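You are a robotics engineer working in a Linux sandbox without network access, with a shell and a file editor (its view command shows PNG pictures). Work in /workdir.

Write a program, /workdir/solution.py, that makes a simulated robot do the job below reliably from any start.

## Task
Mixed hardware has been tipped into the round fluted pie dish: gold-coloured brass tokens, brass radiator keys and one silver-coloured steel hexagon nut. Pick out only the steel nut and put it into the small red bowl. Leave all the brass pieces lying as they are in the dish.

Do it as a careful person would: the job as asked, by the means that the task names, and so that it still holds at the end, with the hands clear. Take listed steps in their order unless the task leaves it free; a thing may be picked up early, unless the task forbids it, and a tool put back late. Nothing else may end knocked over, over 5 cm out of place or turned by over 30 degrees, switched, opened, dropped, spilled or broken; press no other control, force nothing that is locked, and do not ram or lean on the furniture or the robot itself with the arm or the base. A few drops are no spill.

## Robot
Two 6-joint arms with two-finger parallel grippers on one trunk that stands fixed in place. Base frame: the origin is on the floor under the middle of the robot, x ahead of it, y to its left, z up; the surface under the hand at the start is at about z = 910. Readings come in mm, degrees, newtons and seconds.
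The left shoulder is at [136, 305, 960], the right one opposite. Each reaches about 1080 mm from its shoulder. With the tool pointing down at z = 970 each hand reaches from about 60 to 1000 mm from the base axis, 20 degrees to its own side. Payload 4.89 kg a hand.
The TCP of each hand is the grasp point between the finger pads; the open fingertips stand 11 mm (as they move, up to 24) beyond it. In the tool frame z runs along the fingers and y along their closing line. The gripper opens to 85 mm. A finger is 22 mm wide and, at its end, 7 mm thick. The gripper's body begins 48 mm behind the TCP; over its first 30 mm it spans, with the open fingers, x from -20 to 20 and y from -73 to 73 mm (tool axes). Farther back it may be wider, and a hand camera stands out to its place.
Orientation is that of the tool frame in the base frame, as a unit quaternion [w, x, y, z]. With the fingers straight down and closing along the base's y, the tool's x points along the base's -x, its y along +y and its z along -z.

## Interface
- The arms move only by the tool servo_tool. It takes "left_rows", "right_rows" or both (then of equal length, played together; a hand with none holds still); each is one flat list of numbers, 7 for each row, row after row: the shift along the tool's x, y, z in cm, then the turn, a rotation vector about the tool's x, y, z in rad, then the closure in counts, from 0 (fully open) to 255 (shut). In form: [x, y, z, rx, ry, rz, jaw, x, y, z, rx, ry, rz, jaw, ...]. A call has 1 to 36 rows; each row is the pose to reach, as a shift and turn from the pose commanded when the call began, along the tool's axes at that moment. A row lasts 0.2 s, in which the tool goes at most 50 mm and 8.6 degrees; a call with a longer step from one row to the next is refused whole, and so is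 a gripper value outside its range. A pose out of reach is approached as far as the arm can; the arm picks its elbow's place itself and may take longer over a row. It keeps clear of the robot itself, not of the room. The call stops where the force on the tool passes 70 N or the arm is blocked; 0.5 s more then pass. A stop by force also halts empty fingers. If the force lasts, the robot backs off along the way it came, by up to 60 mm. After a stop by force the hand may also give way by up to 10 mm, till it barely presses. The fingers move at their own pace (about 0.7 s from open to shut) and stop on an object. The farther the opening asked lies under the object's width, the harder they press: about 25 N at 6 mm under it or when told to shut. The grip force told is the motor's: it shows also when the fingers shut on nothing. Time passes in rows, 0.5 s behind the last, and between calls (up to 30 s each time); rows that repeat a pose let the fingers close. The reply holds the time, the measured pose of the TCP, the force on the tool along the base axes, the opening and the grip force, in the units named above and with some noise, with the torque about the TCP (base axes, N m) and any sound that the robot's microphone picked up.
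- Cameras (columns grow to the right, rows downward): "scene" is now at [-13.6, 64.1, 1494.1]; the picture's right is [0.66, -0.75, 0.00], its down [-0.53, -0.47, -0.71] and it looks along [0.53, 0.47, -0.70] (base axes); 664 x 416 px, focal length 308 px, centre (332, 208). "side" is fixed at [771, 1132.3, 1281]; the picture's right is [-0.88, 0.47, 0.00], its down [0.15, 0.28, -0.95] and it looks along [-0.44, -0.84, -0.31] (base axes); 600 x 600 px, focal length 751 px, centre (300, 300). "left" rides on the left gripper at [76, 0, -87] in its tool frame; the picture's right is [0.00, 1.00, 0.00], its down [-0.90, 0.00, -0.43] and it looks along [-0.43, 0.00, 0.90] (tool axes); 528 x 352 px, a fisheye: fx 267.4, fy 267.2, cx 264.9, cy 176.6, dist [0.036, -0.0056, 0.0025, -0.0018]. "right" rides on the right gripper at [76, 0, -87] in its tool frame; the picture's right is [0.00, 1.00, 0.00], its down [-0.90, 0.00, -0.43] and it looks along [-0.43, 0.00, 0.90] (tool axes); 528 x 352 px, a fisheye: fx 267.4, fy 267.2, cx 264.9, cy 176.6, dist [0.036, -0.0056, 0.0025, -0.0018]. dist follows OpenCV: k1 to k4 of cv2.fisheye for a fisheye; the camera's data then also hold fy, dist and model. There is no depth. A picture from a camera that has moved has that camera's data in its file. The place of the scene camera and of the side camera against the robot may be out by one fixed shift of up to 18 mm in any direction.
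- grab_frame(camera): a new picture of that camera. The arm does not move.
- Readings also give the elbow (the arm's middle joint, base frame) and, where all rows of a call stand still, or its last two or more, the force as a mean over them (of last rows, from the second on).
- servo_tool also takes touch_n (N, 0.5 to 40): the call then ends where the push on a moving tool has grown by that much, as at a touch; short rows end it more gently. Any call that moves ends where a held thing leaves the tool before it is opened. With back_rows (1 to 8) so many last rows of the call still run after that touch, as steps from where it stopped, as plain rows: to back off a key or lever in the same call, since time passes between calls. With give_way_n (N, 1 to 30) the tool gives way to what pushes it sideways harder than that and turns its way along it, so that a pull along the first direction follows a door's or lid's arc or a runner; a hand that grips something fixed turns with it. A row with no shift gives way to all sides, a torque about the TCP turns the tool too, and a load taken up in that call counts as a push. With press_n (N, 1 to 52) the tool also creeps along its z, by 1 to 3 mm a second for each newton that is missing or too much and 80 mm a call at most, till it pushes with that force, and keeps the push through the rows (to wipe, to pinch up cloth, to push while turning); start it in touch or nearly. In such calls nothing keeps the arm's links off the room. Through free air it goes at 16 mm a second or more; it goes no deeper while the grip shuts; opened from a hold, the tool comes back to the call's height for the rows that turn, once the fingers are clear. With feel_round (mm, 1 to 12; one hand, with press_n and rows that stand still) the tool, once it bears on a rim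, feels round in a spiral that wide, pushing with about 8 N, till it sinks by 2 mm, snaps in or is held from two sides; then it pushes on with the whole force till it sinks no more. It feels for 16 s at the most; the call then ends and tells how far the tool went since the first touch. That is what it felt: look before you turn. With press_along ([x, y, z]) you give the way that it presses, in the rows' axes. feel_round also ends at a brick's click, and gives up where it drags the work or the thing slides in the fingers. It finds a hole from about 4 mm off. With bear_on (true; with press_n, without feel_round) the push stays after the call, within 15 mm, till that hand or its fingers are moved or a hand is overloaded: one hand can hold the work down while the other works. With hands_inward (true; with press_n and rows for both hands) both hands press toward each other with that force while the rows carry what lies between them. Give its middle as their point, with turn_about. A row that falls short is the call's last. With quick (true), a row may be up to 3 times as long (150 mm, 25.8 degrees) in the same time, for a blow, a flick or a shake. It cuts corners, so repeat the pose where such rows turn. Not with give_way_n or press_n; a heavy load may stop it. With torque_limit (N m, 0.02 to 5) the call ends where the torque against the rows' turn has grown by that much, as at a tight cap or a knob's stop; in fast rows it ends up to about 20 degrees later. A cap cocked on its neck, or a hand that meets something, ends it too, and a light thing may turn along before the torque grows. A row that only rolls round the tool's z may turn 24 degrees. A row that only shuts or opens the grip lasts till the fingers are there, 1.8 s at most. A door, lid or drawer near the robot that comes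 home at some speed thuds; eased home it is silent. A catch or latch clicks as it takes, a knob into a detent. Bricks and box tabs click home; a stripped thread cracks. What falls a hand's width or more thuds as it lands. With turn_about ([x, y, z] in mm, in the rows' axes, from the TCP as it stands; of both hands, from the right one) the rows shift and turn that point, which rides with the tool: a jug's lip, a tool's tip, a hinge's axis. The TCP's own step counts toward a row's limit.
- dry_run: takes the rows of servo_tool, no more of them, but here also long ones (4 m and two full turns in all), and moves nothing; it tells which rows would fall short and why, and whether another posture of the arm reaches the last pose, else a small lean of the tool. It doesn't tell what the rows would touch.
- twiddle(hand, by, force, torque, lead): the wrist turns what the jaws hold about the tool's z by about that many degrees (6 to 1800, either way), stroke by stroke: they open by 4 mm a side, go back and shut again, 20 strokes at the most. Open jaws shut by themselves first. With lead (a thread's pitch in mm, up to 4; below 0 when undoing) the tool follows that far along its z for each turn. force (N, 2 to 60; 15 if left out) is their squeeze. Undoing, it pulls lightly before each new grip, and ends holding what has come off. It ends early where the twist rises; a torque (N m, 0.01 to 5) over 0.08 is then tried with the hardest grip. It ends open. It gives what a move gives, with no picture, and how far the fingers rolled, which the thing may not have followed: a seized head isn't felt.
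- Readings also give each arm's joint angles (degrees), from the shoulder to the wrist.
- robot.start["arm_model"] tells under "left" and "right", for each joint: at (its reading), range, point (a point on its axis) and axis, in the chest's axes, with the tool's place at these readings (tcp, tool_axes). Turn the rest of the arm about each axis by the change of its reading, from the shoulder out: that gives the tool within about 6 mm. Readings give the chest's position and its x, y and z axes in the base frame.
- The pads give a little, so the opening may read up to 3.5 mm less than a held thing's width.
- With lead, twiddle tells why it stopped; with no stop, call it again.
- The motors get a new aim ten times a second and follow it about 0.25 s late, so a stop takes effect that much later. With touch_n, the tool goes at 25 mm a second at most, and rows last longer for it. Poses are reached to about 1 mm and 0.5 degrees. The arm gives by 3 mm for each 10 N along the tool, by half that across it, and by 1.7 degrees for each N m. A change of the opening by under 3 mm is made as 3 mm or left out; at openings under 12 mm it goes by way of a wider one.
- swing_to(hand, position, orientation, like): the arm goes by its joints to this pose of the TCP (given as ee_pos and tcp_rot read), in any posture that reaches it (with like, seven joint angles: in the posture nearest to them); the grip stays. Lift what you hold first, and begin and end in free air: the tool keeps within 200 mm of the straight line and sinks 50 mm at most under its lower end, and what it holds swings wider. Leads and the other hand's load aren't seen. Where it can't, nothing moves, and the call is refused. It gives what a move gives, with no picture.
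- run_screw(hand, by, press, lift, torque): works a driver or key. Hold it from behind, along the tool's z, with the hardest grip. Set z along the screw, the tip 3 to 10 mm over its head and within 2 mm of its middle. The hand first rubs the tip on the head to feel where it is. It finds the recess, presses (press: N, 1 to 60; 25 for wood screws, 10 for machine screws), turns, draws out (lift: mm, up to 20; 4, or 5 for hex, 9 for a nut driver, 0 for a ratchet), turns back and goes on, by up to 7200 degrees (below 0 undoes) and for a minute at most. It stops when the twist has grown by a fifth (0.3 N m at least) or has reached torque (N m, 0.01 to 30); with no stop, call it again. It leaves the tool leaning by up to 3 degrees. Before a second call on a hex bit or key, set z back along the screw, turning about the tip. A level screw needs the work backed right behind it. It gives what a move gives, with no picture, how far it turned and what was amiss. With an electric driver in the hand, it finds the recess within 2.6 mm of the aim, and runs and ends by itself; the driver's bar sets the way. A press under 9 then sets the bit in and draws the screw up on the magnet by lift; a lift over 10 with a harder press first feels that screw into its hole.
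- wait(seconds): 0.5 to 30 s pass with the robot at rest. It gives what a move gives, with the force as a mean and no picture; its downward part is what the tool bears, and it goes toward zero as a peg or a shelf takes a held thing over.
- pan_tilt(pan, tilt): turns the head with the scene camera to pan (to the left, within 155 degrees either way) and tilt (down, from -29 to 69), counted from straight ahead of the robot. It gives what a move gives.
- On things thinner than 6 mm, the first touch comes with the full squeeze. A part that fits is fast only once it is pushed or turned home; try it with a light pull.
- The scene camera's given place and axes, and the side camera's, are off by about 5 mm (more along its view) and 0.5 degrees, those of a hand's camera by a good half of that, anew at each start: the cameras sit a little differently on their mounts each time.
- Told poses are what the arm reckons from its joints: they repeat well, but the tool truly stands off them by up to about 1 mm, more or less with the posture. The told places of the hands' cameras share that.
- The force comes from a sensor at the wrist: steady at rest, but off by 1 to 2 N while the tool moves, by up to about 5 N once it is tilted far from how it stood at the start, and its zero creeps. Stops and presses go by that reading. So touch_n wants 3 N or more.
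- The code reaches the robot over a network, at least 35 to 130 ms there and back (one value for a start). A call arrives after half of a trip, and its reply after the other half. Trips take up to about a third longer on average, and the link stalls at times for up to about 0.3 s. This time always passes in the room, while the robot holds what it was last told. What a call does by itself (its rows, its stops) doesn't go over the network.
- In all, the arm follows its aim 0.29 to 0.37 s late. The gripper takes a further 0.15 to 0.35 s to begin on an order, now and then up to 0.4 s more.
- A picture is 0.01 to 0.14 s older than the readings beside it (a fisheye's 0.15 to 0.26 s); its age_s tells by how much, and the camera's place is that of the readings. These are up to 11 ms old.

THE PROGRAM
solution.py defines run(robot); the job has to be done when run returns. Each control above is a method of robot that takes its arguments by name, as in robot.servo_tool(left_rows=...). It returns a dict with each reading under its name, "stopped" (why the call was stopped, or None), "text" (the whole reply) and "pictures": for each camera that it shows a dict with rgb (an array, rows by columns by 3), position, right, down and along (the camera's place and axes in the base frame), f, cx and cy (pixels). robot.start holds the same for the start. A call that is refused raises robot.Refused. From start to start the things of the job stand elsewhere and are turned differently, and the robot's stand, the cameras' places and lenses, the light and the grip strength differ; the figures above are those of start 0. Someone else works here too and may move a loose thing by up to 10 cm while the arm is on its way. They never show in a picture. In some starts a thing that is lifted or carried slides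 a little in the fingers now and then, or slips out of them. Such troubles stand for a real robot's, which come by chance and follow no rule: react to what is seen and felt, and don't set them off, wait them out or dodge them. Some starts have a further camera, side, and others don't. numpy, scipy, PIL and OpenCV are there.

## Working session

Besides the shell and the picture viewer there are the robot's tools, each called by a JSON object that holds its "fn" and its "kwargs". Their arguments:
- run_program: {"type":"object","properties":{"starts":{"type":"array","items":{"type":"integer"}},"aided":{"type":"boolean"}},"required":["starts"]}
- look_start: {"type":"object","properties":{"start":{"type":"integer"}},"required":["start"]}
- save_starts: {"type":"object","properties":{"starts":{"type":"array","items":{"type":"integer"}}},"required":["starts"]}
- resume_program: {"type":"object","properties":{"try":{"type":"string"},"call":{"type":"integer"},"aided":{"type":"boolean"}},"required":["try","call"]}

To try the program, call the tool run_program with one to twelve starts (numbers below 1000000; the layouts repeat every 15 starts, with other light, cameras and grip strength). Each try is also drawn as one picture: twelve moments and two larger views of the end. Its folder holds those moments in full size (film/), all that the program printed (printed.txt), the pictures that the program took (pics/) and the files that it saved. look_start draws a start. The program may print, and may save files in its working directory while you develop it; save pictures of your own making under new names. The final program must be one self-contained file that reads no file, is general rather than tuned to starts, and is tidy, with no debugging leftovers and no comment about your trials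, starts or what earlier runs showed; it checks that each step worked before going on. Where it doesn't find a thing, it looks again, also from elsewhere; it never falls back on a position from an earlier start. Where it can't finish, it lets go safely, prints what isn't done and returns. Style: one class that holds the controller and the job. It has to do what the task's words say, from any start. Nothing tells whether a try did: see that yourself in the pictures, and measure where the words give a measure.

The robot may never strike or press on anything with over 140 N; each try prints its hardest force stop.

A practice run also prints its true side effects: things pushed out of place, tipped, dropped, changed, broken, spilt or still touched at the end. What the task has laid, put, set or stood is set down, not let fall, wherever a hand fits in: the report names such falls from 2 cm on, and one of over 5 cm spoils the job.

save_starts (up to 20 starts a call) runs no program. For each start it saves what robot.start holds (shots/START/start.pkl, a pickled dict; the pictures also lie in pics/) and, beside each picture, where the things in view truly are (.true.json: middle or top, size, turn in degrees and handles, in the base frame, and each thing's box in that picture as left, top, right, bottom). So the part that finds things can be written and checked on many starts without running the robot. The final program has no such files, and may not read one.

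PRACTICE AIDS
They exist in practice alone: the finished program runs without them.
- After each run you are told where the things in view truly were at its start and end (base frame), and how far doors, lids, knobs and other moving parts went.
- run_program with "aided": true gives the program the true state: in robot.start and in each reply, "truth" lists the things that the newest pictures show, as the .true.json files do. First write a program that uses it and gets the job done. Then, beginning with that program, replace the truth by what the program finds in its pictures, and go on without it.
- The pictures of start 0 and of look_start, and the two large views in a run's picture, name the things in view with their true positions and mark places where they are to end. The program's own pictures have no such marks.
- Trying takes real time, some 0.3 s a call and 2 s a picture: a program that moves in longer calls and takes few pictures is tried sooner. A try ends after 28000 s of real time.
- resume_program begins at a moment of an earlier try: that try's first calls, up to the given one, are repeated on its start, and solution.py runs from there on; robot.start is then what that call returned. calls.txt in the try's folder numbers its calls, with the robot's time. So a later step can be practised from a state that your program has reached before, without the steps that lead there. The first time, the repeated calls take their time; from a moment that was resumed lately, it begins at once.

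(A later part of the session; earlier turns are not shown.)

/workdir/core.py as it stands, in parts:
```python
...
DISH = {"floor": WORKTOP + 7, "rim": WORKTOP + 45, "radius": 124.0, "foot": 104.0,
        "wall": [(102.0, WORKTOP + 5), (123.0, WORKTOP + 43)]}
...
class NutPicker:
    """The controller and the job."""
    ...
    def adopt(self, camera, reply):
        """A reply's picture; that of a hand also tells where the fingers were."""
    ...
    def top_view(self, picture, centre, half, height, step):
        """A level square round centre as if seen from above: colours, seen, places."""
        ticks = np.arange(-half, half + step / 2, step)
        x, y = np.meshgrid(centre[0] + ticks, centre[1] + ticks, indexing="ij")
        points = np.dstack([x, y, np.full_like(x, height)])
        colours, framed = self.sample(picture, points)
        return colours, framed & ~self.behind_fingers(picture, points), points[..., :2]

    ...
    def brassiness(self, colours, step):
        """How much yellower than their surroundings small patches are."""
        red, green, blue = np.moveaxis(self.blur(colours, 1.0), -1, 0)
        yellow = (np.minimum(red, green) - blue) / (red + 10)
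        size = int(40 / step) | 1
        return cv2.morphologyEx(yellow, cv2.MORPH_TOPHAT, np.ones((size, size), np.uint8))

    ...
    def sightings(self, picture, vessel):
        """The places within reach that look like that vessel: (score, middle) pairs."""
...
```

```bash
cd /workdir; cat > t4.py <<'E'
import pickle,glob,json,numpy as np,time,sys,types,os
from core import *
def truth(i):
    T={}
    for f in glob.glob(f'shots/{i}/pics/*.true.json'):
        for t in json.load(open(f))['things']:T[t['name']]=t
    return T
rows=[];crops=[]
for i in sorted(int(d) for d in os.listdir('shots')):
    s=pickle.load(open(f'shots/{i}/start.pkl','rb'));T=truth(i)
    n=NutPicker(types.SimpleNamespace(start=s));n.holds_brass=lambda *a:True
    c=np.array(T['hex nut']['centre'][:2])
    for cam in('scene','left','right'):
        pic=n.adopt(cam,s)
        for sc,p in n.sightings(pic,DISH):
            col,seen,pl=n.top_view(pic,p,130,DISH['rim'],2.0)
            ins=seen&(np.linalg.norm(pl-p,axis=2)<108)
            if ins.sum()<100: continue
            low=col.min(2);med=np.median(col[ins],axis=0)
            white=((low>0.65*med.min())[ins]).mean()
            sat=np.ptp(med)/med.max()
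            b=((n.brassiness(col,2.0)>0.1)&ins).astype('u1')
            k,lab,st,cen=cv2.connectedComponentsWithStats(b)
            cnt=sum(1 for a in st[1:] if 20<a[4]<300 and max(a[2],a[3])<25)
            d=np.linalg.norm(p-c)
            rows.append((i,cam[0],d,sc,white,sat,med.min(),cnt,ins.sum()/9160,b.sum()/ins.sum()))
            if cam=='scene' and d<70: crops.append(col.astype('u1'))
A=np.array([r[2:] for r in rows]);t=A[:,0]<45
print('true',t.sum());print(np.percentile(A[t],[0,5,25,50,100],axis=0).round(2))
print('false',(~t).sum())
for r in rows:
    if r[2]>=45 and r[7]>=2 and r[4]>.7 and r[5]<.3: print(r[:2],np.round(r[2:],2))
print('weak true')
for r in rows:
    if r[2]<45 and (r[7]<3 or r[4]<.8): print(r[:2],np.round(r[2:],2))
while len(crops)%13:crops.append(crops[0]*0)
cv2.imwrite('s.png',np.vstack([np.hstack(crops[i:i+13]) for i in range(0,len(crops),13)])[:,:,::-1])
E
python -c "
import numpy as np; np.set_printoptions(suppress=True,linewidth=150); exec(open('t4.py').read())"
```

```text
true 112
[[  2.     0.41   0.79   0.01 114.27   1.     0.27   0.04]
 [  3.16   0.54   0.85   0.02 149.35   3.     0.46   0.05]
 [  5.83   0.68   0.9    0.04 167.01   5.     0.83   0.06]
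 [  9.     0.81   0.94   0.09 181.05   6.     0.97   0.07]
 [ 39.05   0.98   0.98   0.25 224.08   9.     1.     0.17]]
false 894
(0, 's') [337.52   0.47   0.89   0.23  76.66   2.     1.     0.02]
(0, 's') [540.63   0.41   0.81   0.21  74.2    4.     1.     0.13]
(0, 'l') [100.72   0.43   0.87   0.23 165.05   3.     1.     0.04]
(0, 'l') [330.32   0.63   0.9    0.02 220.16   2.     0.98   0.02]
(0, 'r') [578.12   0.42   0.93   0.15 108.24   2.     0.97   0.02]
(0, 'r') [221.58   0.4    0.85   0.29  95.75   2.     0.96   0.01]
(0, 'r') [516.24   0.52   0.95   0.14  94.41   3.     0.63   0.25]
(2, 'l') [152.8    0.57   0.77   0.13 128.93   2.     0.56   0.05]
(3, 's') [287.63   0.41   0.87   0.11 158.73   2.     1.     0.08]
(3, 'l') [164.21   0.6    0.83   0.05 170.87   4.     0.49   0.06]
(4, 's') [535.3    0.51   0.9    0.28  54.03   2.     1.     0.02]
(5, 's') [346.84   0.57   0.93   0.12 157.57   4.     1.     0.04]
(5, 'r') [607.36   0.49   0.76   0.11 148.22   2.     0.95   0.01]
(5, 'r') [671.27   0.52   0.86   0.05 164.33   3.     0.83   0.02]
(6, 's') [760.72   0.68   0.77   0.24 104.53   2.     0.68   0.01]
(7, 's') [273.92   0.41   0.83   0.12 142.     2.     1.     0.19]
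(7, 's') [532.85   0.51   0.84   0.12  86.96   4.     0.48   0.18]
(7, 's') [215.19   0.49   0.98   0.23 155.38   2.     1.     0.02]
(7, 's') [324.09   0.5    0.96   0.14 144.64   2.     1.     0.02]
(7, 's') [483.2    0.51   0.78   0.1   90.67   3.     1.     0.05]
(8, 's') [613.35   0.46   0.84   0.28  77.09   3.     1.     0.11]
(8, 'l') [101.49   0.5    0.82   0.06 177.75   2.     0.59   0.02]
(9, 's') [588.92   0.53   0.91   0.26  96.87   3.     0.49   0.3 ]
(9, 's') [704.17   0.61   0.88   0.04 122.81   3.     0.3    0.1 ]
(9, 's') [279.65   0.4    0.87   0.18 124.93   2.     1.     0.19]
(9, 's') [545.88   0.42   0.85   0.09  75.79   3.     1.     0.15]
(9, 's') [232.02   0.41   0.94   0.29 131.63   3.     1.     0.07]
(9, 'r') [535.3    0.52   0.95   0.18  84.95   3.     0.58   0.15]
(10, 's') [462.47   0.49   0.8    0.13  96.48   2.     1.     0.01]
(10, 'l') [226.38   0.61   0.89   0.18 137.18   4.     0.22   0.09]
(10, 'r') [159.38   0.47   0.91   0.07 195.22   2.     0.99   0.06]
(10, 'r') [ 64.88   0.75   0.83   0.03 199.     5.     0.59   0.09]
(11, 's') [118.34   0.4    0.93   0.04 166.02   3.     1.     0.04]
(11, 's') [213.12   0.5    0.99   0.2  202.84   5.     1.     0.07]
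(11, 's') [463.48   0.53   0.73   0.05 108.33   4.     1.     0.16]
(11, 'l') [122.53   0.62   0.89   0.04 205.73   2.     0.69   0.06]
(11, 'r') [358.4    0.51   0.76   0.12 117.52   2.     0.23   0.08]
(12, 's') [263.93   0.43   0.85   0.11 150.66   2.     1.     0.21]
(12, 's') [221.56   0.54   0.89   0.18 160.44   3.     1.     0.1 ]
(12, 's') [544.9    0.59   0.76   0.25  72.29   3.     0.41   0.18]
(13, 's') [472.27   0.45   0.78   0.22  91.53   2.     1.     0.01]
(13, 'l') [277.71   0.42   0.86   0.25 106.91   2.     0.96   0.03]
(13, 'l') [146.76   0.49   0.77   0.07 167.19   2.     0.43   0.05]
(13, 'r') [618.66   0.5    0.94   0.14 142.33   2.     0.88   0.02]
(14, 's') [332.36   0.45   0.98   0.06 136.88   2.     1.     0.01]
(14, 'l') [129.54   0.55   0.9    0.13 173.57   2.     0.58   0.03]
(15, 's') [324.3    0.53   0.71   0.04 111.81   2.     1.     0.12]
(15, 's') [504.23   0.42   0.78   0.21  94.18   2.     1.     0.05]
(15, 'l') [106.17   0.44   0.85   0.14 159.09   5.     1.     0.05]
(15, 'r') [662.51   0.61   0.88   0.15 170.44   2.     0.79   0.03]
(15, 'r') [417.78   0.51   0.93   0.18  90.23   2.     0.92   0.06]
(16, 's') [510.05   0.52   0.75   0.04 107.77   2.     1.     0.08]
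(16, 'l') [204.44   0.4    0.79   0.08 155.99   2.     0.69   0.05]
(16, 'r') [593.07   0.56   0.88   0.08 166.96   2.     0.75   0.07]
(17, 's') [121.05   0.42   0.96   0.14 114.17   2.     1.     0.03]
(17, 's') [238.65   0.44   0.74   0.07 110.49   2.     1.     0.03]
(17, 'l') [274.02   0.45   0.87   0.23 113.79   2.     0.99   0.05]
(17, 'l') [153.05   0.58   0.81   0.07 178.2    3.     0.66   0.09]
(17, 'r') [223.08   0.47   0.85   0.13 174.86   4.     0.67   0.05]
(17, 'r') [531.06   0.56   0.96   0.14  72.38   3.     0.35   0.18]
(18, 's') [455.29   0.45   0.8    0.06  61.05   4.     1.     0.07]
(18, 's') [551.2    0.44   0.83   0.13  64.     3.     1.     0.15]
(18, 's') [257.82   0.41   0.8    0.2  136.11   2.     1.     0.09]
(18, 's') [392.93   0.5    0.84   0.18 124.28   4.     1.     0.05]
(18, 's') [507.81   0.58   0.71   0.29  64.1    3.     1.     0.18]
(18, 'l') [148.96   0.6    0.97   0.05 185.22   2.     0.91   0.02]
(19, 's') [667.43   0.58   0.87   0.19 115.88   2.     0.18   0.07]
(19, 's') [540.12   0.43   0.84   0.13  76.41   3.     1.     0.16]
(19, 's') [221.05   0.47   0.92   0.19 177.82   2.     1.     0.06]
(19, 'r') [542.64   0.6    0.93   0.14  68.61   3.     0.37   0.15]
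(20, 's') [273.31   0.42   0.82   0.27 110.83   2.     1.     0.01]
(20, 's') [479.44   0.42   0.79   0.15 101.63   4.     1.     0.03]
(20, 'l') [271.02   0.43   0.85   0.21 144.06   2.     0.94   0.05]
(21, 's') [747.02   0.64   0.87   0.07 180.35   2.     0.55   0.03]
(21, 's') [274.19   0.43   0.85   0.19 191.45   4.     1.     0.17]
(21, 'l') [161.77   0.53   0.91   0.04 174.31   2.     0.68   0.03]
(22, 's') [231.21   0.49   0.89   0.17 164.52   3.     1.     0.06]
(22, 's') [398.67   0.49   0.72   0.04 143.9    2.     1.     0.06]
(22, 'r') [275.41   0.55   0.78   0.17 148.5    3.     0.76   0.1 ]
(23, 's') [340.57   0.49   0.83   0.11 139.     2.     1.     0.06]
(23, 'l') [ 89.56   0.54   0.81   0.04 191.63   3.     0.55   0.05]
(24, 'l') [279.72   0.43   0.8    0.29  98.7    3.     0.81   0.02]
(24, 'l') [278.71   0.55   0.85   0.17 131.84   2.     0.96   0.06]
(24, 'r') [536.85   0.64   0.96   0.16  81.5    2.     0.4    0.05]
(25, 's') [243.35   0.48   0.71   0.1  120.45   2.     1.     0.02]
(25, 's') [366.29   0.6    0.81   0.09 115.35   3.     1.     0.02]
(25, 's') [506.05   0.48   0.79   0.24  72.81   2.     1.     0.06]
(25, 'l') [104.55   0.44   0.83   0.16 147.25   3.     0.61   0.05]
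(26, 's') [118.27   0.4    0.92   0.28 116.92   2.     1.     0.03]
(26, 's') [272.25   0.52   0.85   0.06 143.56   2.     1.     0.16]
(26, 's') [201.3    0.54   0.98   0.1  164.32   3.     1.     0.02]
(26, 's') [330.77   0.58   0.79   0.06 143.     5.     1.     0.03]
(26, 's') [525.84   0.44   0.74   0.23  60.02   2.     1.     0.03]
(27, 's') [427.09   0.48   0.77   0.08  78.07   3.     1.     0.08]
(27, 's') [280.42   0.46   0.71   0.09 160.72   2.     1.     0.12]
(27, 's') [217.79   0.53   0.79   0.03 166.04   2.     1.     0.09]
(27, 'r') [323.13   0.51   0.84   0.16 188.35   2.     0.46   0.02]
(28, 's') [275.19   0.41   0.85   0.28  93.79   2.     1.     0.02]
(28, 's') [496.48   0.5    0.71   0.09  56.4    7.     1.     0.15]
(28, 'l') [295.1    0.43   0.85   0.27 103.39   3.     0.97   0.04]
(28, 'r') [618.66   0.58   0.87   0.09 144.1    2.     0.8    0.03]
(28, 'r') [113.04   0.5    0.75   0.04 165.31   3.     0.5    0.07]
(29, 's') [120.07   0.42   0.93   0.24 123.75   2.     1.     0.03]
(29, 's') [275.53   0.64   0.83   0.06 207.72   2.     1.     0.15]
(29, 's') [226.74   0.52   0.72   0.05 212.19   2.     1.     0.13]
(29, 's') [568.88   0.52   0.81   0.15  72.35   2.     0.18   0.33]
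(29, 'l') [277.25   0.48   0.81   0.3  101.9    3.     0.91   0.04]
(29, 'r') [131.06   0.43   0.78   0.17 162.05   3.     0.99   0.03]
(30, 's') [ 48.17   0.74   0.95   0.19 112.67   4.     1.     0.05]
(30, 'l') [313.45   0.6    0.73   0.23  83.44   7.     0.7    0.09]
(31, 's') [223.29   0.46   0.93   0.21 120.34   3.     1.     0.03]
(32, 's') [504.01   0.5    0.76   0.25  69.62   2.     1.     0.01]
(32, 'l') [152.8    0.52   0.84   0.14 169.52   4.     0.7    0.07]
(33, 's') [301.62   0.41   0.89   0.11 125.62   2.     1.     0.17]
(33, 's') [566.56   0.42   0.81   0.25  65.16   4.     1.     0.13]
(33, 's') [237.29   0.54   0.9    0.19 145.36   6.     1.     0.09]
(34, 's') [374.42   0.42   0.73   0.03  81.38   4.     1.     0.19]
(34, 's') [530.8    0.5    0.83   0.24  60.18   2.     1.     0.22]
(34, 'l') [278.89   0.47   0.86   0.28 110.     3.     0.96   0.02]
(34, 'r') [265.96   0.4    0.73   0.1  170.71   3.     0.09   0.29]
(34, 'r') [325.08   0.49   0.99   0.15 192.     2.     0.52   0.02]
(35, 'r') [299.82   0.46   0.71   0.17 145.05   2.     0.43   0.16]
(36, 's') [ 45.01   0.72   0.92   0.16 155.88   5.     1.     0.06]
(36, 's') [550.46   0.55   0.83   0.24  65.17   3.     1.     0.11]
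(37, 's') [258.32   0.5    0.91   0.03 207.91   2.     1.     0.08]
(37, 's') [530.16   0.46   0.88   0.12  95.52   2.     0.67   0.14]
(37, 's') [258.41   0.5    0.79   0.03 224.8    3.     1.     0.05]
(38, 's') [349.61   0.44   0.99   0.23  80.19   2.     1.     0.05]
(38, 'r') [113.28   0.44   0.81   0.21 137.37   3.     0.42   0.07]
(45, 's') [430.95   0.62   0.71   0.11 123.03   2.     0.74   0.12]
(45, 's') [310.52   0.54   0.95   0.13 129.14   2.     1.     0.01]
(45, 's') [585.1    0.42   0.79   0.29  76.6    3.     0.34   0.16]
(45, 'r') [524.35   0.49   0.95   0.19 100.62   2.     0.57   0.18]
weak true
(1, 'l') [ 10.3    0.84   0.93   0.18 155.47   2.     0.46   0.11]
(15, 's') [ 22.8    0.45   0.79   0.05 191.64   4.     1.     0.05]
(18, 'l') [  9.22   0.56   0.89   0.02 221.09   1.     0.27   0.13]
```

View /workdir/s.png

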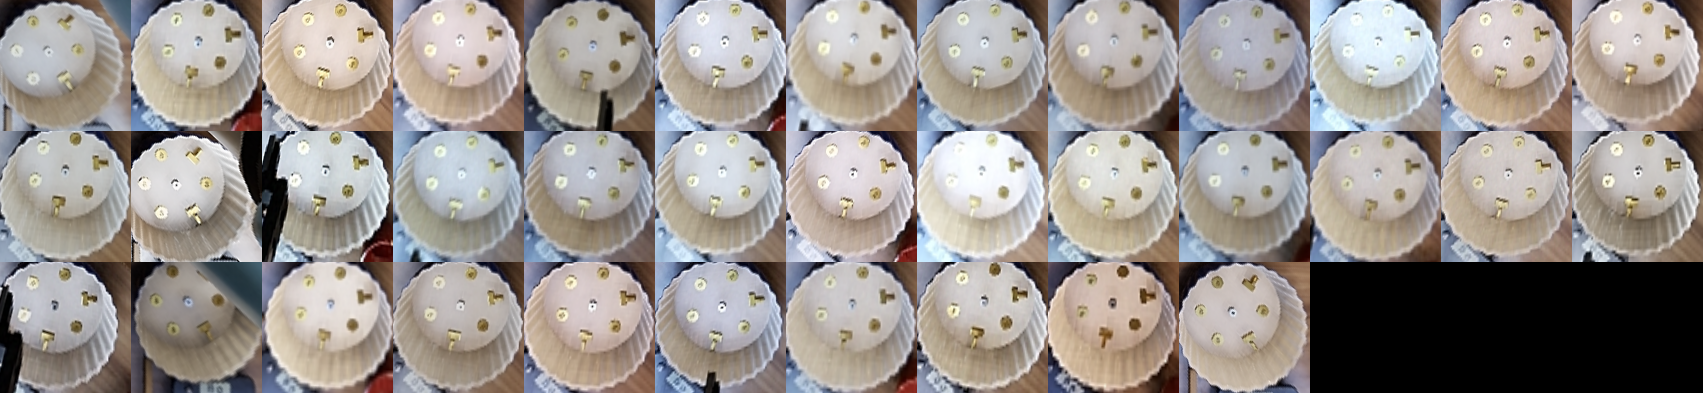

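```bash
cd /workdir; ls; wc -l core.py; cat core.py
```

```text
core.py
explore1.py
explore2.py
geo.py
kin.py
m1.png
m2.png
m3.png
m4.png
mont.py
ov.py
pics
runs
s.png
sheet.py
shots
solution.py
start0
t1.py
t2.py
t3.py
t4.py
vis.py
634 core.py
"""Pick the steel nut out of the pie dish and set it down in the red bowl.

Lengths are in mm and angles in degrees, in the base frame. A hand's pose is the
point midway between its fingertips, a yaw, and a lean about the closing line
(positive: the fingers point away from the hand camera).
"""
import itertools

import cv2
import numpy as np
from scipy.spatial.transform import Rotation

WORKTOP = 910.0
NUT_HEIGHT = 6.5
NUT_WIDTHS = (12.0, 19.5)
TOKEN_HEIGHT = 3.0
# The wall is the middle line of a vessel's side, as (radius, height) points.
DISH = {"floor": WORKTOP + 7, "rim": WORKTOP + 45, "radius": 124.0, "foot": 104.0,
        "wall": [(102.0, WORKTOP + 5), (123.0, WORKTOP + 43)]}
BOWL = {"floor": WORKTOP + 4, "rim": WORKTOP + 41, "radius": 50.0, "foot": 38.0,
        "wall": [(34.0, WORKTOP + 3), (44.0, WORKTOP + 20), (48.0, WORKTOP + 39)]}
HALF_WALL = 3.0
TRAVEL_HEIGHT = DISH["rim"] + 12

TIPS = 24.0             # the fingertips beyond the TCP, with the jaws nearly shut
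HALF_PAD = 11.0
PAD_THICKNESS = 7.0
FULL_OPENING = 85.0
RELEASE_OPENING = 28.0
HAND_LENGTH = 242.0     # from the wrist to the TCP
WRIST_OFFSET = 134.0    # of the wrist, out of the arm's plane
WRIST_LINK = 100.0
ARM_SPAN = 800.0        # upper arm and forearm, with the elbow still bent
UP = np.array([0.0, 0.0, 1.0])


class NutPicker:
    """The controller and the job."""

    def __init__(self, robot):
        self.robot = robot
        self.state = robot.start
        self.hand = "left"
        self.jaws = {"left": 0, "right": 0}
        self.mounts = {hand: self.camera_mount(hand) for hand in self.jaws}
        self.camera_error = None
        self.dish = None
        self.bowl = None
        self.grasp = None

    # ------------------------------------------------------------------ motion

    @staticmethod
    def axes(yaw, lean):
        """The tool's axes, as columns."""
        turn = Rotation.from_euler("ZY", [yaw, -lean], degrees=True)
        return turn.as_matrix() @ np.diag([-1.0, 1.0, -1.0])

    @staticmethod
    def finger_length(opening):
        """How far the fingertips stand beyond the TCP."""
        return np.interp(opening, [17, 29, 42, FULL_OPENING], [24.8, 24.2, 22.5, 11.0])

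    def pose(self, hand=None):
        """The measured place of the fingertips and the tool's axes."""
        hand = hand or self.hand
        w, x, y, z = self.state[hand + "_tcp_rot"]
        axes = Rotation.from_quat([x, y, z, w]).as_matrix()
        return np.array(self.state[hand + "_ee_pos"]) + TIPS * axes[:, 2], axes

    def opening(self, hand=None):
        return self.state[(hand or self.hand) + "_opening"]

    def holding(self):
        return (self.jaws[self.hand] == 255
                and NUT_WIDTHS[0] < self.opening() < NUT_WIDTHS[1])

    def play(self, hand, rows, **options):
        """Send rows (shift in cm, turn in rad); True unless the call was stopped."""
        flat = [float(value) for row in rows for value in (*row, self.jaws[hand])]
        self.state = self.robot.servo_tool(**{hand + "_rows": flat}, **options)
        return not self.state["stopped"]

    def set_jaws(self, opening):
        self.jaws[self.hand] = round(255 * (1 - opening / FULL_OPENING))
        self.play(self.hand, [np.zeros(6)] * 2)

    def move(self, tips, axes=None, step=40.0, hand=None):
        """Go along a straight line, by step mm a row; True on arrival."""
        hand = hand or self.hand
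        for _ in range(3):
            here, now = self.pose(hand)
            axes = now if axes is None else axes
            shift = now.T @ (tips - TIPS * axes[:, 2] - here + TIPS * now[:, 2])
            turn = Rotation.from_matrix(now.T @ axes).as_rotvec()
            count = int(max(np.linalg.norm(shift) / step, np.linalg.norm(turn) / 0.12)) + 1
            parts = np.minimum(np.arange(1, count + 2) / count, 1.0)[:36]
            if not self.play(hand, np.outer(parts, np.r_[shift / 10, turn])):
                return False
            if np.linalg.norm(self.pose(hand)[0] - tips) < 4:
                return True
        return False

    def go(self, tips, axes=None, step=40.0, hand=None):
        """A move that only the loss of the nut may cut short; True on arrival."""
        held = self.holding()
        if self.move(tips, axes, step, hand):
            return True
        if held:
            self.set_jaws(0)
            if not self.holding() or self.move(tips, axes, step, hand):
                return self.holding()
        raise RuntimeError(f"the arm did not get there ({self.state['stopped']})")

    def rise(self):
        """Back out along the fingers until they are above both rims."""
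        tips, axes = self.pose()
        missing = TRAVEL_HEIGHT - self.lowest(tips, axes)
        return missing < 2 or self.go(tips + axes[:, 2] * missing / axes[2, 2], step=20)

    def touch_down(self, tips):
        """Feel along the fingers' line towards tips; the height touched, or None."""
        here, axes = self.pose()
        shift = axes.T @ (tips - here)
        far = shift[2]
        depths = np.r_[np.linspace(0, far - 9, 11)[1:], far + np.arange(-7.5, 12, 1.5)]
        aside = np.outer(np.minimum(depths / (0.3 * far), 1.0), shift[:2])
        rows = np.c_[aside / 10, depths / 10, np.zeros((len(depths), 3))]
        if self.play(self.hand, rows, touch_n=4):
            return None
        return self.lowest(*self.pose())

    @staticmethod
    def lowest(tips, axes):
        """The height of the fingers' lowest corner."""
        return tips[2] - HALF_PAD * abs(axes[2, 0])

    # ---------------------------------------------------------------- planning

    def shoulder(self, hand=None):
        point = self.robot.start["arm_model"][hand or self.hand]["point"][0]
        return np.array(self.state["chest position"]) + point @ np.array(self.state["chest axes"])

    def heading(self, place):
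        x, y = place[:2] - self.shoulder()[:2]
        return np.degrees(np.arctan2(y, x))

    def reaches(self, tips, axes):
        wrist = tips - (TIPS + HAND_LENGTH) * axes[:, 2] - self.shoulder()
        out = np.linalg.norm(wrist[:2])
        if out < 1.5 * WRIST_OFFSET:
            return False
        lean = np.arctan2(axes[:2, 2] @ wrist[:2] / out, -axes[2, 2])
        span = np.hypot(np.sqrt(out ** 2 - WRIST_OFFSET ** 2) - WRIST_LINK * np.cos(lean),
                        wrist[2] - WRIST_LINK * np.sin(lean))
        return span < ARM_SPAN

    @staticmethod
    def hand_points(opening):
        """Points on the hand's outside, in its axes, from between the fingertips."""
        half = opening / 2
        heights = np.arange(0.0, 80.0, 4.0)
        widths = np.interp(heights, [0, 8, 12, 38, 72],
                           [half + PAD_THICKNESS, half + PAD_THICKNESS, half + 13, half + 22, 64])
        depths = np.interp(heights, [38, 42], [HALF_PAD, 20])
        fingers = [(x * depth, side * y, -height)
                   for height, width, depth in zip(heights, widths, depths)
                   for x in (-1, 0, 1) for y in (half, width) for side in (-1, 1)]
        camera = itertools.product((58, 76, 94), (-20, 0, 20), (-94, -112, -130))
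        housing = itertools.product((-68, -45), (-25, 0, 25), (-98, -130))
        return np.array([*fingers, *camera, *housing], float)

    def room_around(self, points):
        """The least distance from the points to the dish's and the bowl's wall."""
        room = np.inf
        for vessel, centre in ((DISH, self.dish), (BOWL, self.bowl)):
            if centre is None:
                continue
            flat = np.c_[np.linalg.norm(points[:, :2] - centre, axis=1), points[:, 2]]
            wall = np.array(vessel["wall"])
            for start, side in zip(wall, np.diff(wall, axis=0)):
                along = np.clip((flat - start) @ side / (side @ side), 0, 1)
                gaps = np.linalg.norm(flat - start - along[:, None] * side, axis=1)
                room = min(room, gaps.min() - HALF_WALL)
        return room

    def plan(self, spot, openings, brass_room=None):
        """The best way to stand the fingers round a spot, clear of walls and brass."""
        heading = self.heading(spot)
        hands = {opening: self.hand_points(opening) for opening in openings}
        best = None
        for turn, lean in itertools.product(range(-100, 101, 10), range(-30, 36, 5)):
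            axes = self.axes(heading + turn, lean)
            ahead = -self.axes(heading + turn, 0)[:, 0]
            slope = np.sin(np.radians(lean))
            for opening, offset in itertools.product(openings, (0, -3, 3, -6, 6)):
                gap = HALF_PAD * abs(slope) - offset * slope
                cost = (abs(turn) / 60 + abs(lean) / 8 + gap + (offset / 4) ** 2
                        + (max(openings) - opening) / 5)
                if best and cost >= best["cost"]:
                    continue
                tips = spot + offset * ahead + HALF_PAD * abs(slope) * UP
                hover = tips + axes[:, 2] * (TRAVEL_HEIGHT - spot[2]) / axes[2, 2]
                if not (self.reaches(tips, axes) and self.reaches(hover, axes)):
                    continue
                points = tips + hands[opening] @ axes.T
                walls = self.room_around(points)
                if walls < 0:
                    continue
                brass = brass_room(offset * ahead, axes, opening) if brass_room else np.inf
                cost += 0.5 * max(0, 6 - walls) ** 2 + 0.4 * max(0, 6 - brass) ** 2
                if not best or cost < best["cost"]:
                    best = {"cost": cost, "spot": spot, "tips": tips, "hover": hover,
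                            "axes": axes, "opening": opening, "crowded": brass < 0}
        return best

    # ---------------------------------------------------------------- pictures

    @staticmethod
    def camera_axes(picture):
        return np.column_stack([picture["right"], picture["down"], picture["along"]])

    def camera_mount(self, hand):
        """A hand camera's place (from the TCP) and axes in the tool's axes."""
        picture = self.robot.start["pictures"][hand]
        axes = self.pose(hand)[1]
        place = picture["position"] - np.array(self.state[hand + "_ee_pos"])
        return axes.T @ place, axes.T @ self.camera_axes(picture)

    def adopt(self, camera, reply):
        """A reply's picture; that of a hand also tells where the fingers were."""
        picture = dict(reply["pictures"][camera])
        if camera in self.mounts:
            place, axes = self.mounts[camera]
            tool = self.camera_axes(picture) @ axes.T
            picture.update(tool=tool, tcp=picture["position"] - tool @ place,
                           opening=self.opening(camera))
            if camera == self.hand and self.camera_error is not None:
                picture["position"] = picture["position"] + tool @ self.camera_error
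        return picture

    def snap(self, camera=None):
        camera = camera or self.hand
        return self.adopt(camera, self.robot.grab_frame(camera=camera))

    def sample(self, picture, points):
        """The colours at a 2-D array of points, and which of these are in the frame."""
        x, y, z = np.moveaxis((points - picture["position"]) @ self.camera_axes(picture), -1, 0)
        if picture.get("model") == "fisheye":
            radius = np.hypot(x, y) + 1e-9
            angle = np.arctan2(radius, z)
            scale = angle * np.polyval([*picture["dist"][::-1], 1], angle ** 2) / radius
        else:
            scale = 1 / np.maximum(z, 1.0)
        column = picture["cx"] + picture["f"] * x * scale
        row = picture["cy"] + picture.get("fy", picture["f"]) * y * scale
        height, width = picture["rgb"].shape[:2]
        framed = (z > 0) & (column > 1) & (column < width - 2) & (row > 1) & (row < height - 2)
        colours = cv2.remap(np.asarray(picture["rgb"], np.float32), column.astype(np.float32),
                            row.astype(np.float32), cv2.INTER_LINEAR)
        return colours, framed

    def behind_fingers(self, picture, points):
        """Which of the points the camera's own gripper hides."""
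        hidden = np.zeros(points.shape[:-1], bool)
        if "tool" not in picture:
            return hidden
        eye = (picture["position"] - picture["tcp"]) @ picture["tool"]
        rays = (points - picture["position"]) @ picture["tool"]
        half = picture["opening"] / 2
        for face in (HALF_PAD, -HALF_PAD):
            part = (face - eye[0]) / np.minimum(rays[..., 0], -1e-6)
            aside = np.abs(eye[1] + part * rays[..., 1])
            back = self.finger_length(2 * half) - eye[2] - part * rays[..., 2]
            finger = (back > -4) & (aside > half - 3) & (aside < half + 11 + 0.7 * back)
            hidden |= (part < 1) & (finger | (back > 58))
        return hidden

    def top_view(self, picture, centre, half, height, step):
        """A level square round centre as if seen from above: colours, seen, places."""
        ticks = np.arange(-half, half + step / 2, step)
        x, y = np.meshgrid(centre[0] + ticks, centre[1] + ticks, indexing="ij")
        points = np.dstack([x, y, np.full_like(x, height)])
        colours, framed = self.sample(picture, points)
        return colours, framed & ~self.behind_fingers(picture, points), points[..., :2]

    @staticmethod
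    def ring(image, radius, count):
        """For each pixel, the values at count places on a circle round it."""
        angles = np.arange(count) * 2 * np.pi / count
        return np.array([cv2.warpAffine(image, np.array([[1, 0, -radius * np.sin(angle)],
                                                         [0, 1, -radius * np.cos(angle)]]),
                                        image.shape[1::-1]) for angle in angles])

    @staticmethod
    def blur(image, sigma):
        return cv2.GaussianBlur(image.astype(np.float32), (0, 0), sigma)

    @staticmethod
    def redness(colours):
        red, green, blue = np.moveaxis(colours, -1, 0)
        return np.clip((red - green - np.abs(green - blue)) / (red + 15) * 2.5 - 0.4, 0, 1)

    def brassiness(self, colours, step):
        """How much yellower than their surroundings small patches are."""
        red, green, blue = np.moveaxis(self.blur(colours, 1.0), -1, 0)
        yellow = (np.minimum(red, green) - blue) / (red + 10)
        size = int(40 / step) | 1
        return cv2.morphologyEx(yellow, cv2.MORPH_TOPHAT, np.ones((size, size), np.uint8))

    def rim_scores(self, picture, vessel, centre, half, step):
        """For each place round centre, how well a rim of that vessel fits there."""
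        colours, seen, places = self.top_view(picture, centre, half + vessel["radius"] + 4 * step,
                                              vessel["rim"], step)
        angles = np.arange(32) * 2 * np.pi / 32
< truncated lines 341-347 >
... 2.5
            # Seen aslant, the near rim has the red outside of the bowl beyond it.
            slant = (picture["position"][:2] - places) / (picture["position"][2] - vessel["rim"])
            used &= np.moveaxis(slant @ [np.cos(angles), np.sin(angles)], -1, 0) < 0.25
        edges = np.tanh(self.ring(shade, inner, 32) - self.ring(shade, outer, 32))
        scores = (edges * used).sum(axis=0) / np.maximum(used.sum(axis=0), 14)
        return scores.astype(np.float32), places

    def find_rim(self, picture, vessel, near, within):
        """The middle of a vessel that stands about there, or None."""
        for step, half in ((4.0, within), (1.5, 8.0)):
            scores, places = self.rim_scores(picture, vessel, near, half, step)
            scores[np.abs(places - near).max(axis=2) > half] = -1
            near = places[np.unravel_index(scores.argmax(), scores.shape)]
        return near if scores.max() > 0.4 else None

    def holds_brass(self, picture, centre):
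        """Whether brass pieces lie on the floor of a dish that stands there."""
        colours, seen, places = self.top_view(picture, centre, 130, DISH["floor"], 2.0)
        floor = seen & (np.linalg.norm(places - centre, axis=2) < 90)
        return ((self.brassiness(colours, 2.0) > 0.12) & floor).sum() > 60

    def sightings(self, picture, vessel):
        """The places within reach that look like that vessel: (score, middle) pairs."""
        scores, places = self.rim_scores(picture, vessel, (450.0, 0.0), 1000, 6.0)
        peaks = (scores > 0.4) & (scores == cv2.dilate(scores, np.ones((25, 25))))
        peaks &= np.linalg.norm(places, axis=2) < 1200
        found = list(zip(scores[peaks], places[peaks]))
        if vessel is DISH:
            return [pair for pair in found if self.holds_brass(picture, pair[1])]
        return found

    def nut_scores(self, picture, near, within, floor):
        """For each place, how much it looks like a grey ring with a dark hole."""
        step = 0.5 if within < 50 else 1.0
        colours, seen, places = self.top_view(picture, near, within + 8, floor + NUT_HEIGHT, step)
        face = self.ring(self.blur(colours, 0.6 / step), 5.5 / step, 12)
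        greys = face.mean(axis=3) + 10
        hole = self.blur(colours.mean(axis=2), 1.2 / step) + 10
        colour = face.mean(axis=0)
        tint = np.ptp(colour, axis=2) / (colour.max(axis=2) + 10)
        scores = (greys.min(axis=0) - hole - greys.std(axis=0)) / greys.mean(axis=0)
        scores -= 2 * np.maximum(tint - 0.2, 0)
        scores[~seen | (np.linalg.norm(places - near[:2], axis=2) > within)] = -1
        return scores, places

    def find_nut(self, picture, near, within, floor):
        """The spot under the middle of the nut, or None."""
        scores, places = self.nut_scores(picture, near, within, floor)
        if scores.max() < 0.28:
            return None
        return np.r_[places[np.unravel_index(scores.argmax(), scores.shape)], floor]

    def brass_map(self, picture, nut):
        """A function that tells the room between the brass and the closing fingers."""
        colours, _, places = self.top_view(picture, nut, 70, nut[2] + TOKEN_HEIGHT, 1.0)
        brass = ((self.brassiness(colours, 1.0) > 0.12)
                 & (np.linalg.norm(places - self.dish, axis=2) < DISH["foot"] - 4)
                 & (np.linalg.norm(places - nut[:2], axis=2) > 9))
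        brass = cv2.morphologyEx(brass.astype(np.uint8), cv2.MORPH_OPEN, np.ones((3, 3)))
        pieces = places[brass > 0] - nut[:2]

        def room(offset, axes, opening):
            if not len(pieces):
                return np.inf
            across = axes[:2, 1]
            local = (pieces - offset[:2]) @ np.array([[-across[1], across[0]], across]).T
            beyond = np.abs(local) - [HALF_PAD, opening / 2 + PAD_THICKNESS]
            return beyond.max(axis=1).min()
        return room

    def calibrate(self, picture):
        """Find how far the hand camera is off from where the fingertips show in it."""
        half, end = picture["opening"] / 2, self.finger_length(picture["opening"])
        ticks = np.arange(-7, 7.1, 0.25)
        shifts = np.array([(x, y, 0) for x in ticks for y in ticks])
        contrasts = []
        for side in (-1, 1):
            front = [(HALF_PAD, side * (half + y), end) for y in np.linspace(1.5, 5.5, 5)]
            inner = [(x, side * half, end) for x in np.linspace(-9, 9, 7)]
            for edge, outward in ((front, [0, 0, 1.5]), (inner, [0, -side, 0])):
                points = shifts[:, None] + np.array(edge)
                light, dark = (self.sample(picture, picture["tcp"] + place @ picture["tool"].T)[0]
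                               .mean(axis=(1, 2)) for place in (points + outward, points - outward))
                contrasts.append((light - dark) / 255)
        contrasts = np.array(contrasts)
        best = contrasts.sum(axis=0).argmax()
        if contrasts[:, best].min() > 0.1:
            self.camera_error = -shifts[best]
            picture["position"] = picture["position"] + picture["tool"] @ self.camera_error

    # --------------------------------------------------------------------- job

    def views(self):
        """Pictures of the room: those of the start, then from a turning head and hands."""
        yield [self.adopt(camera, self.robot.start) for camera in ("scene", "left", "right")]
        for pan in (0, 45, -45):
            self.state = self.robot.pan_tilt(pan=pan, tilt=42)
            yield [self.snap("scene")]
        for hand in self.jaws:
            tips, axes = self.pose(hand)
            for yaw in (-35, 35):
                tilted = self.axes(yaw, 15)
                self.go(tips + HAND_LENGTH / 2 * (tilted[:, 2] - axes[:, 2]), tilted, hand=hand)
                yield [self.snap(hand)]
            self.go(tips, axes, hand=hand)

    @staticmethod
    def agreed(sightings):
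        """The place that the sightings speak for most, or None."""
        groups = [[(score, place) for score, place in sightings
                   if np.linalg.norm(place - middle) < 50] for _, middle in sightings]
        best = max(groups, key=lambda group: sum(score for score, _ in group), default=[])
        if sum(score for score, _ in best) < 0.55:
            return None
        return np.average([place for _, place in best], axis=0,
                          weights=[score for score, _ in best])

    def survey(self):
        """Find the dish and the bowl, choose the hand and draw the other one back."""
        dishes, bowls = [], []
        for pictures in self.views():
            for picture in pictures:
                dishes += self.sightings(picture, DISH)
                bowls += self.sightings(picture, BOWL)
            self.dish, self.bowl = self.agreed(dishes), self.agreed(bowls)
            if self.dish is not None and self.bowl is not None:
                break
        else:
            raise RuntimeError(f"the {'dish' if self.dish is None else 'bowl'} was not found")
        self.hand, idle = sorted(self.jaws, key=lambda hand: max(
            np.linalg.norm(place - self.shoulder(hand)[:2]) for place in (self.dish, self.bowl)))
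        tips = self.pose(idle)[0]
        out = np.linalg.norm(tips[:2])
        if out > 400:
            self.go(np.r_[tips[:2] * 360 / out, tips[2]], hand=idle)

    def look_at(self, place, turn=0, distance=160):
        """Point the fingers at a place from above and take a picture, if it is in reach."""
        self.rise()
        for lean in range(0, 41, 2):
            axes = self.axes(self.heading(place) + turn, lean)
            tips = np.r_[place[:2], DISH["floor"]] - distance * axes[:, 2]
            if self.reaches(tips, axes):
                self.go(tips, axes)
                picture = self.snap()
                self.track_vessels(picture)
                return picture
        return None

    def track_vessels(self, picture):
        """Bring the places of the dish and the bowl up to date where they show well."""
        below = picture["tcp"] + picture["tool"][:, 2] * (
            WORKTOP - picture["tcp"][2]) / picture["tool"][2, 2]
        for name, vessel in (("dish", DISH), ("bowl", BOWL)):
            known = getattr(self, name)
            if np.linalg.norm(known - below[:2]) < 200:
                found = self.find_rim(picture, vessel, known, 120)
                setattr(self, name, known if found is None else found)

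    def floor_at(self, place):
        for vessel, centre in ((DISH, self.dish), (BOWL, self.bowl)):
            if np.linalg.norm(place[:2] - centre) < vessel["foot"]:
                return vessel["floor"]
        return WORKTOP

    def in_bowl(self, nut):
        return np.linalg.norm(nut[:2] - self.bowl) < BOWL["foot"]

    def search(self, expected):
        """Look for the nut, first where it is expected; its spot and a picture of it."""
        self.rise()
        self.set_jaws(FULL_OPENING)
        for turn in (0, 60, -60):
            looked = []
            for place in (expected, self.dish, self.bowl, (self.dish + self.bowl) / 2):
                if any(np.linalg.norm(place[:2] - other) < 40 for other in looked):
                    continue
                looked.append(place[:2])
                picture = self.look_at(place, turn)
                nut = picture and self.find_nut(picture, place, 170, BOWL["floor"])
                if nut is None:
                    continue
                if np.linalg.norm(nut[:2] - place[:2]) > 40:
                    closer = self.look_at(nut, distance=130)
                    if closer and self.find_nut(closer, nut, 15, nut[2]) is not None:
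                        picture = closer
                nut = self.find_nut(picture, nut, 15, self.floor_at(nut))
                if nut is not None:
                    return nut, picture
        raise RuntimeError("the nut is nowhere to be seen")

    def pick(self, nut, picture):
        """Take the nut by its sides and lift it; True if it is in the fingers."""
        grasp = self.plan(nut, (34.0, 28.0, 24.0), self.brass_map(picture, nut))
        if grasp is None:
            raise RuntimeError("the fingers cannot get at the nut")
        self.set_jaws(grasp["opening"])
        self.go(grasp["hover"], grasp["axes"])
        for _ in range(3):
            picture = self.snap()
            if self.camera_error is None:
                self.calibrate(picture)
            nut = self.find_nut(picture, nut, 14, nut[2])
            if nut is None:
                return False
            tips = grasp["tips"] + nut - grasp["spot"]
            floor = self.touch_down(tips)
            if floor is None:
                return False
            if abs(floor - nut[2]) > TOKEN_HEIGHT + 2:
                nut[2] = floor
            seen = self.find_nut(self.snap(), nut, 20, nut[2])
            if seen is None:
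                return False
            if np.linalg.norm(seen - nut) < 4:
                break
            nut = seen
            self.rise()
        else:
            return False
        self.grasp = {**grasp, "spot": nut, "tips": tips}
        # The fingers lengthen as they shut, and must pass over any token in their way.
        lift = self.finger_length(0) - self.finger_length(grasp["opening"])
        if grasp["crowded"]:
            lift += np.clip(nut[2] + TOKEN_HEIGHT - floor, 0, TOKEN_HEIGHT) + 0.3
        self.go(self.pose()[0] + lift * UP)
        self.set_jaws(0)
        if not self.holding():
            self.set_jaws(grasp["opening"])
            return False
        return self.rise() and self.holding()

    def over_bowl(self):
        """Carry the nut to just above the bowl; the plan to set it down, None if it is lost."""
        for distance in (0, 0, 0, 110, 0, 0, 160, 0, 0):
            if distance:
                self.look_at(self.bowl, distance=distance)
                continue
            spot = np.r_[self.bowl, BOWL["floor"]]
            plan = self.plan(spot, (RELEASE_OPENING,))
            if plan is None:
                raise RuntimeError("the hand cannot get into the bowl")
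            if not self.holding() or not self.go(plan["hover"], plan["axes"], step=25):
                return None
            found = self.find_rim(self.snap(), BOWL, self.bowl, 120)
            if found is not None:
                self.bowl = found
                if np.linalg.norm(found - spot[:2]) < 8:
                    return {**plan, "tips": plan["tips"] + np.r_[found - spot[:2], 0]}
        raise RuntimeError("the bowl is not to be found under the hand")

    def inside_bowl(self):
        """Whether the bowl's red wall still stands round the fingers."""
        picture = self.snap()
        angles = np.linspace(0, 2 * np.pi, 48, endpoint=False)
        wall = self.bowl + (BOWL["radius"] - 9) * np.c_[np.cos(angles), np.sin(angles)]
        points = np.c_[wall, np.full(len(wall), BOWL["rim"])][None]
        colours, framed = self.sample(picture, points)
        seen = framed & ~self.behind_fingers(picture, points)
        return (self.redness(colours)[seen] > 0.2).mean() > 0.65

    def place(self):
        """Set the nut down on the bowl's floor; True if it was let go there."""
        for _ in range(4):
            plan = self.over_bowl()
            if plan is None:
                return False
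            floor = self.touch_down(plan["tips"])
            if not self.holding():
                return False
            if floor is not None and floor < BOWL["floor"] + 10 and self.inside_bowl():
                self.set_jaws(RELEASE_OPENING)
                return True
            self.rise()
        raise RuntimeError("the nut could not be lowered onto the bowl's floor")

    def do_job(self):
        self.survey()
        expected = self.dish
        for _ in range(8):
            nut, picture = self.search(expected)
            if self.in_bowl(nut):
                return
            if self.pick(nut, picture) and self.place():
                expected = self.bowl
            else:
                expected = self.pose()[0]
        raise RuntimeError("the nut could not be brought to the bowl")

    def let_go(self):
        """Put a nut that is still held back where it was taken, and clear the hand."""
        self.rise()
        if self.holding():
            self.go(self.grasp["hover"], self.grasp["axes"], step=25)
            self.touch_down(self.grasp["tips"])
            self.set_jaws(self.grasp["opening"])
            self.rise()

    def run(self):
        try:
            self.do_job()
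            print("Done: the nut lies in the red bowl.")
        except (RuntimeError, self.robot.Refused) as trouble:
            print(f"Not done: the nut is not known to be in the red bowl, as {trouble}.")
            try:
                self.let_go()
            except (RuntimeError, self.robot.Refused) as further:
                print(f"The hand could not be cleared either: {further}.")


def run(robot):
    NutPicker(robot).run()
```

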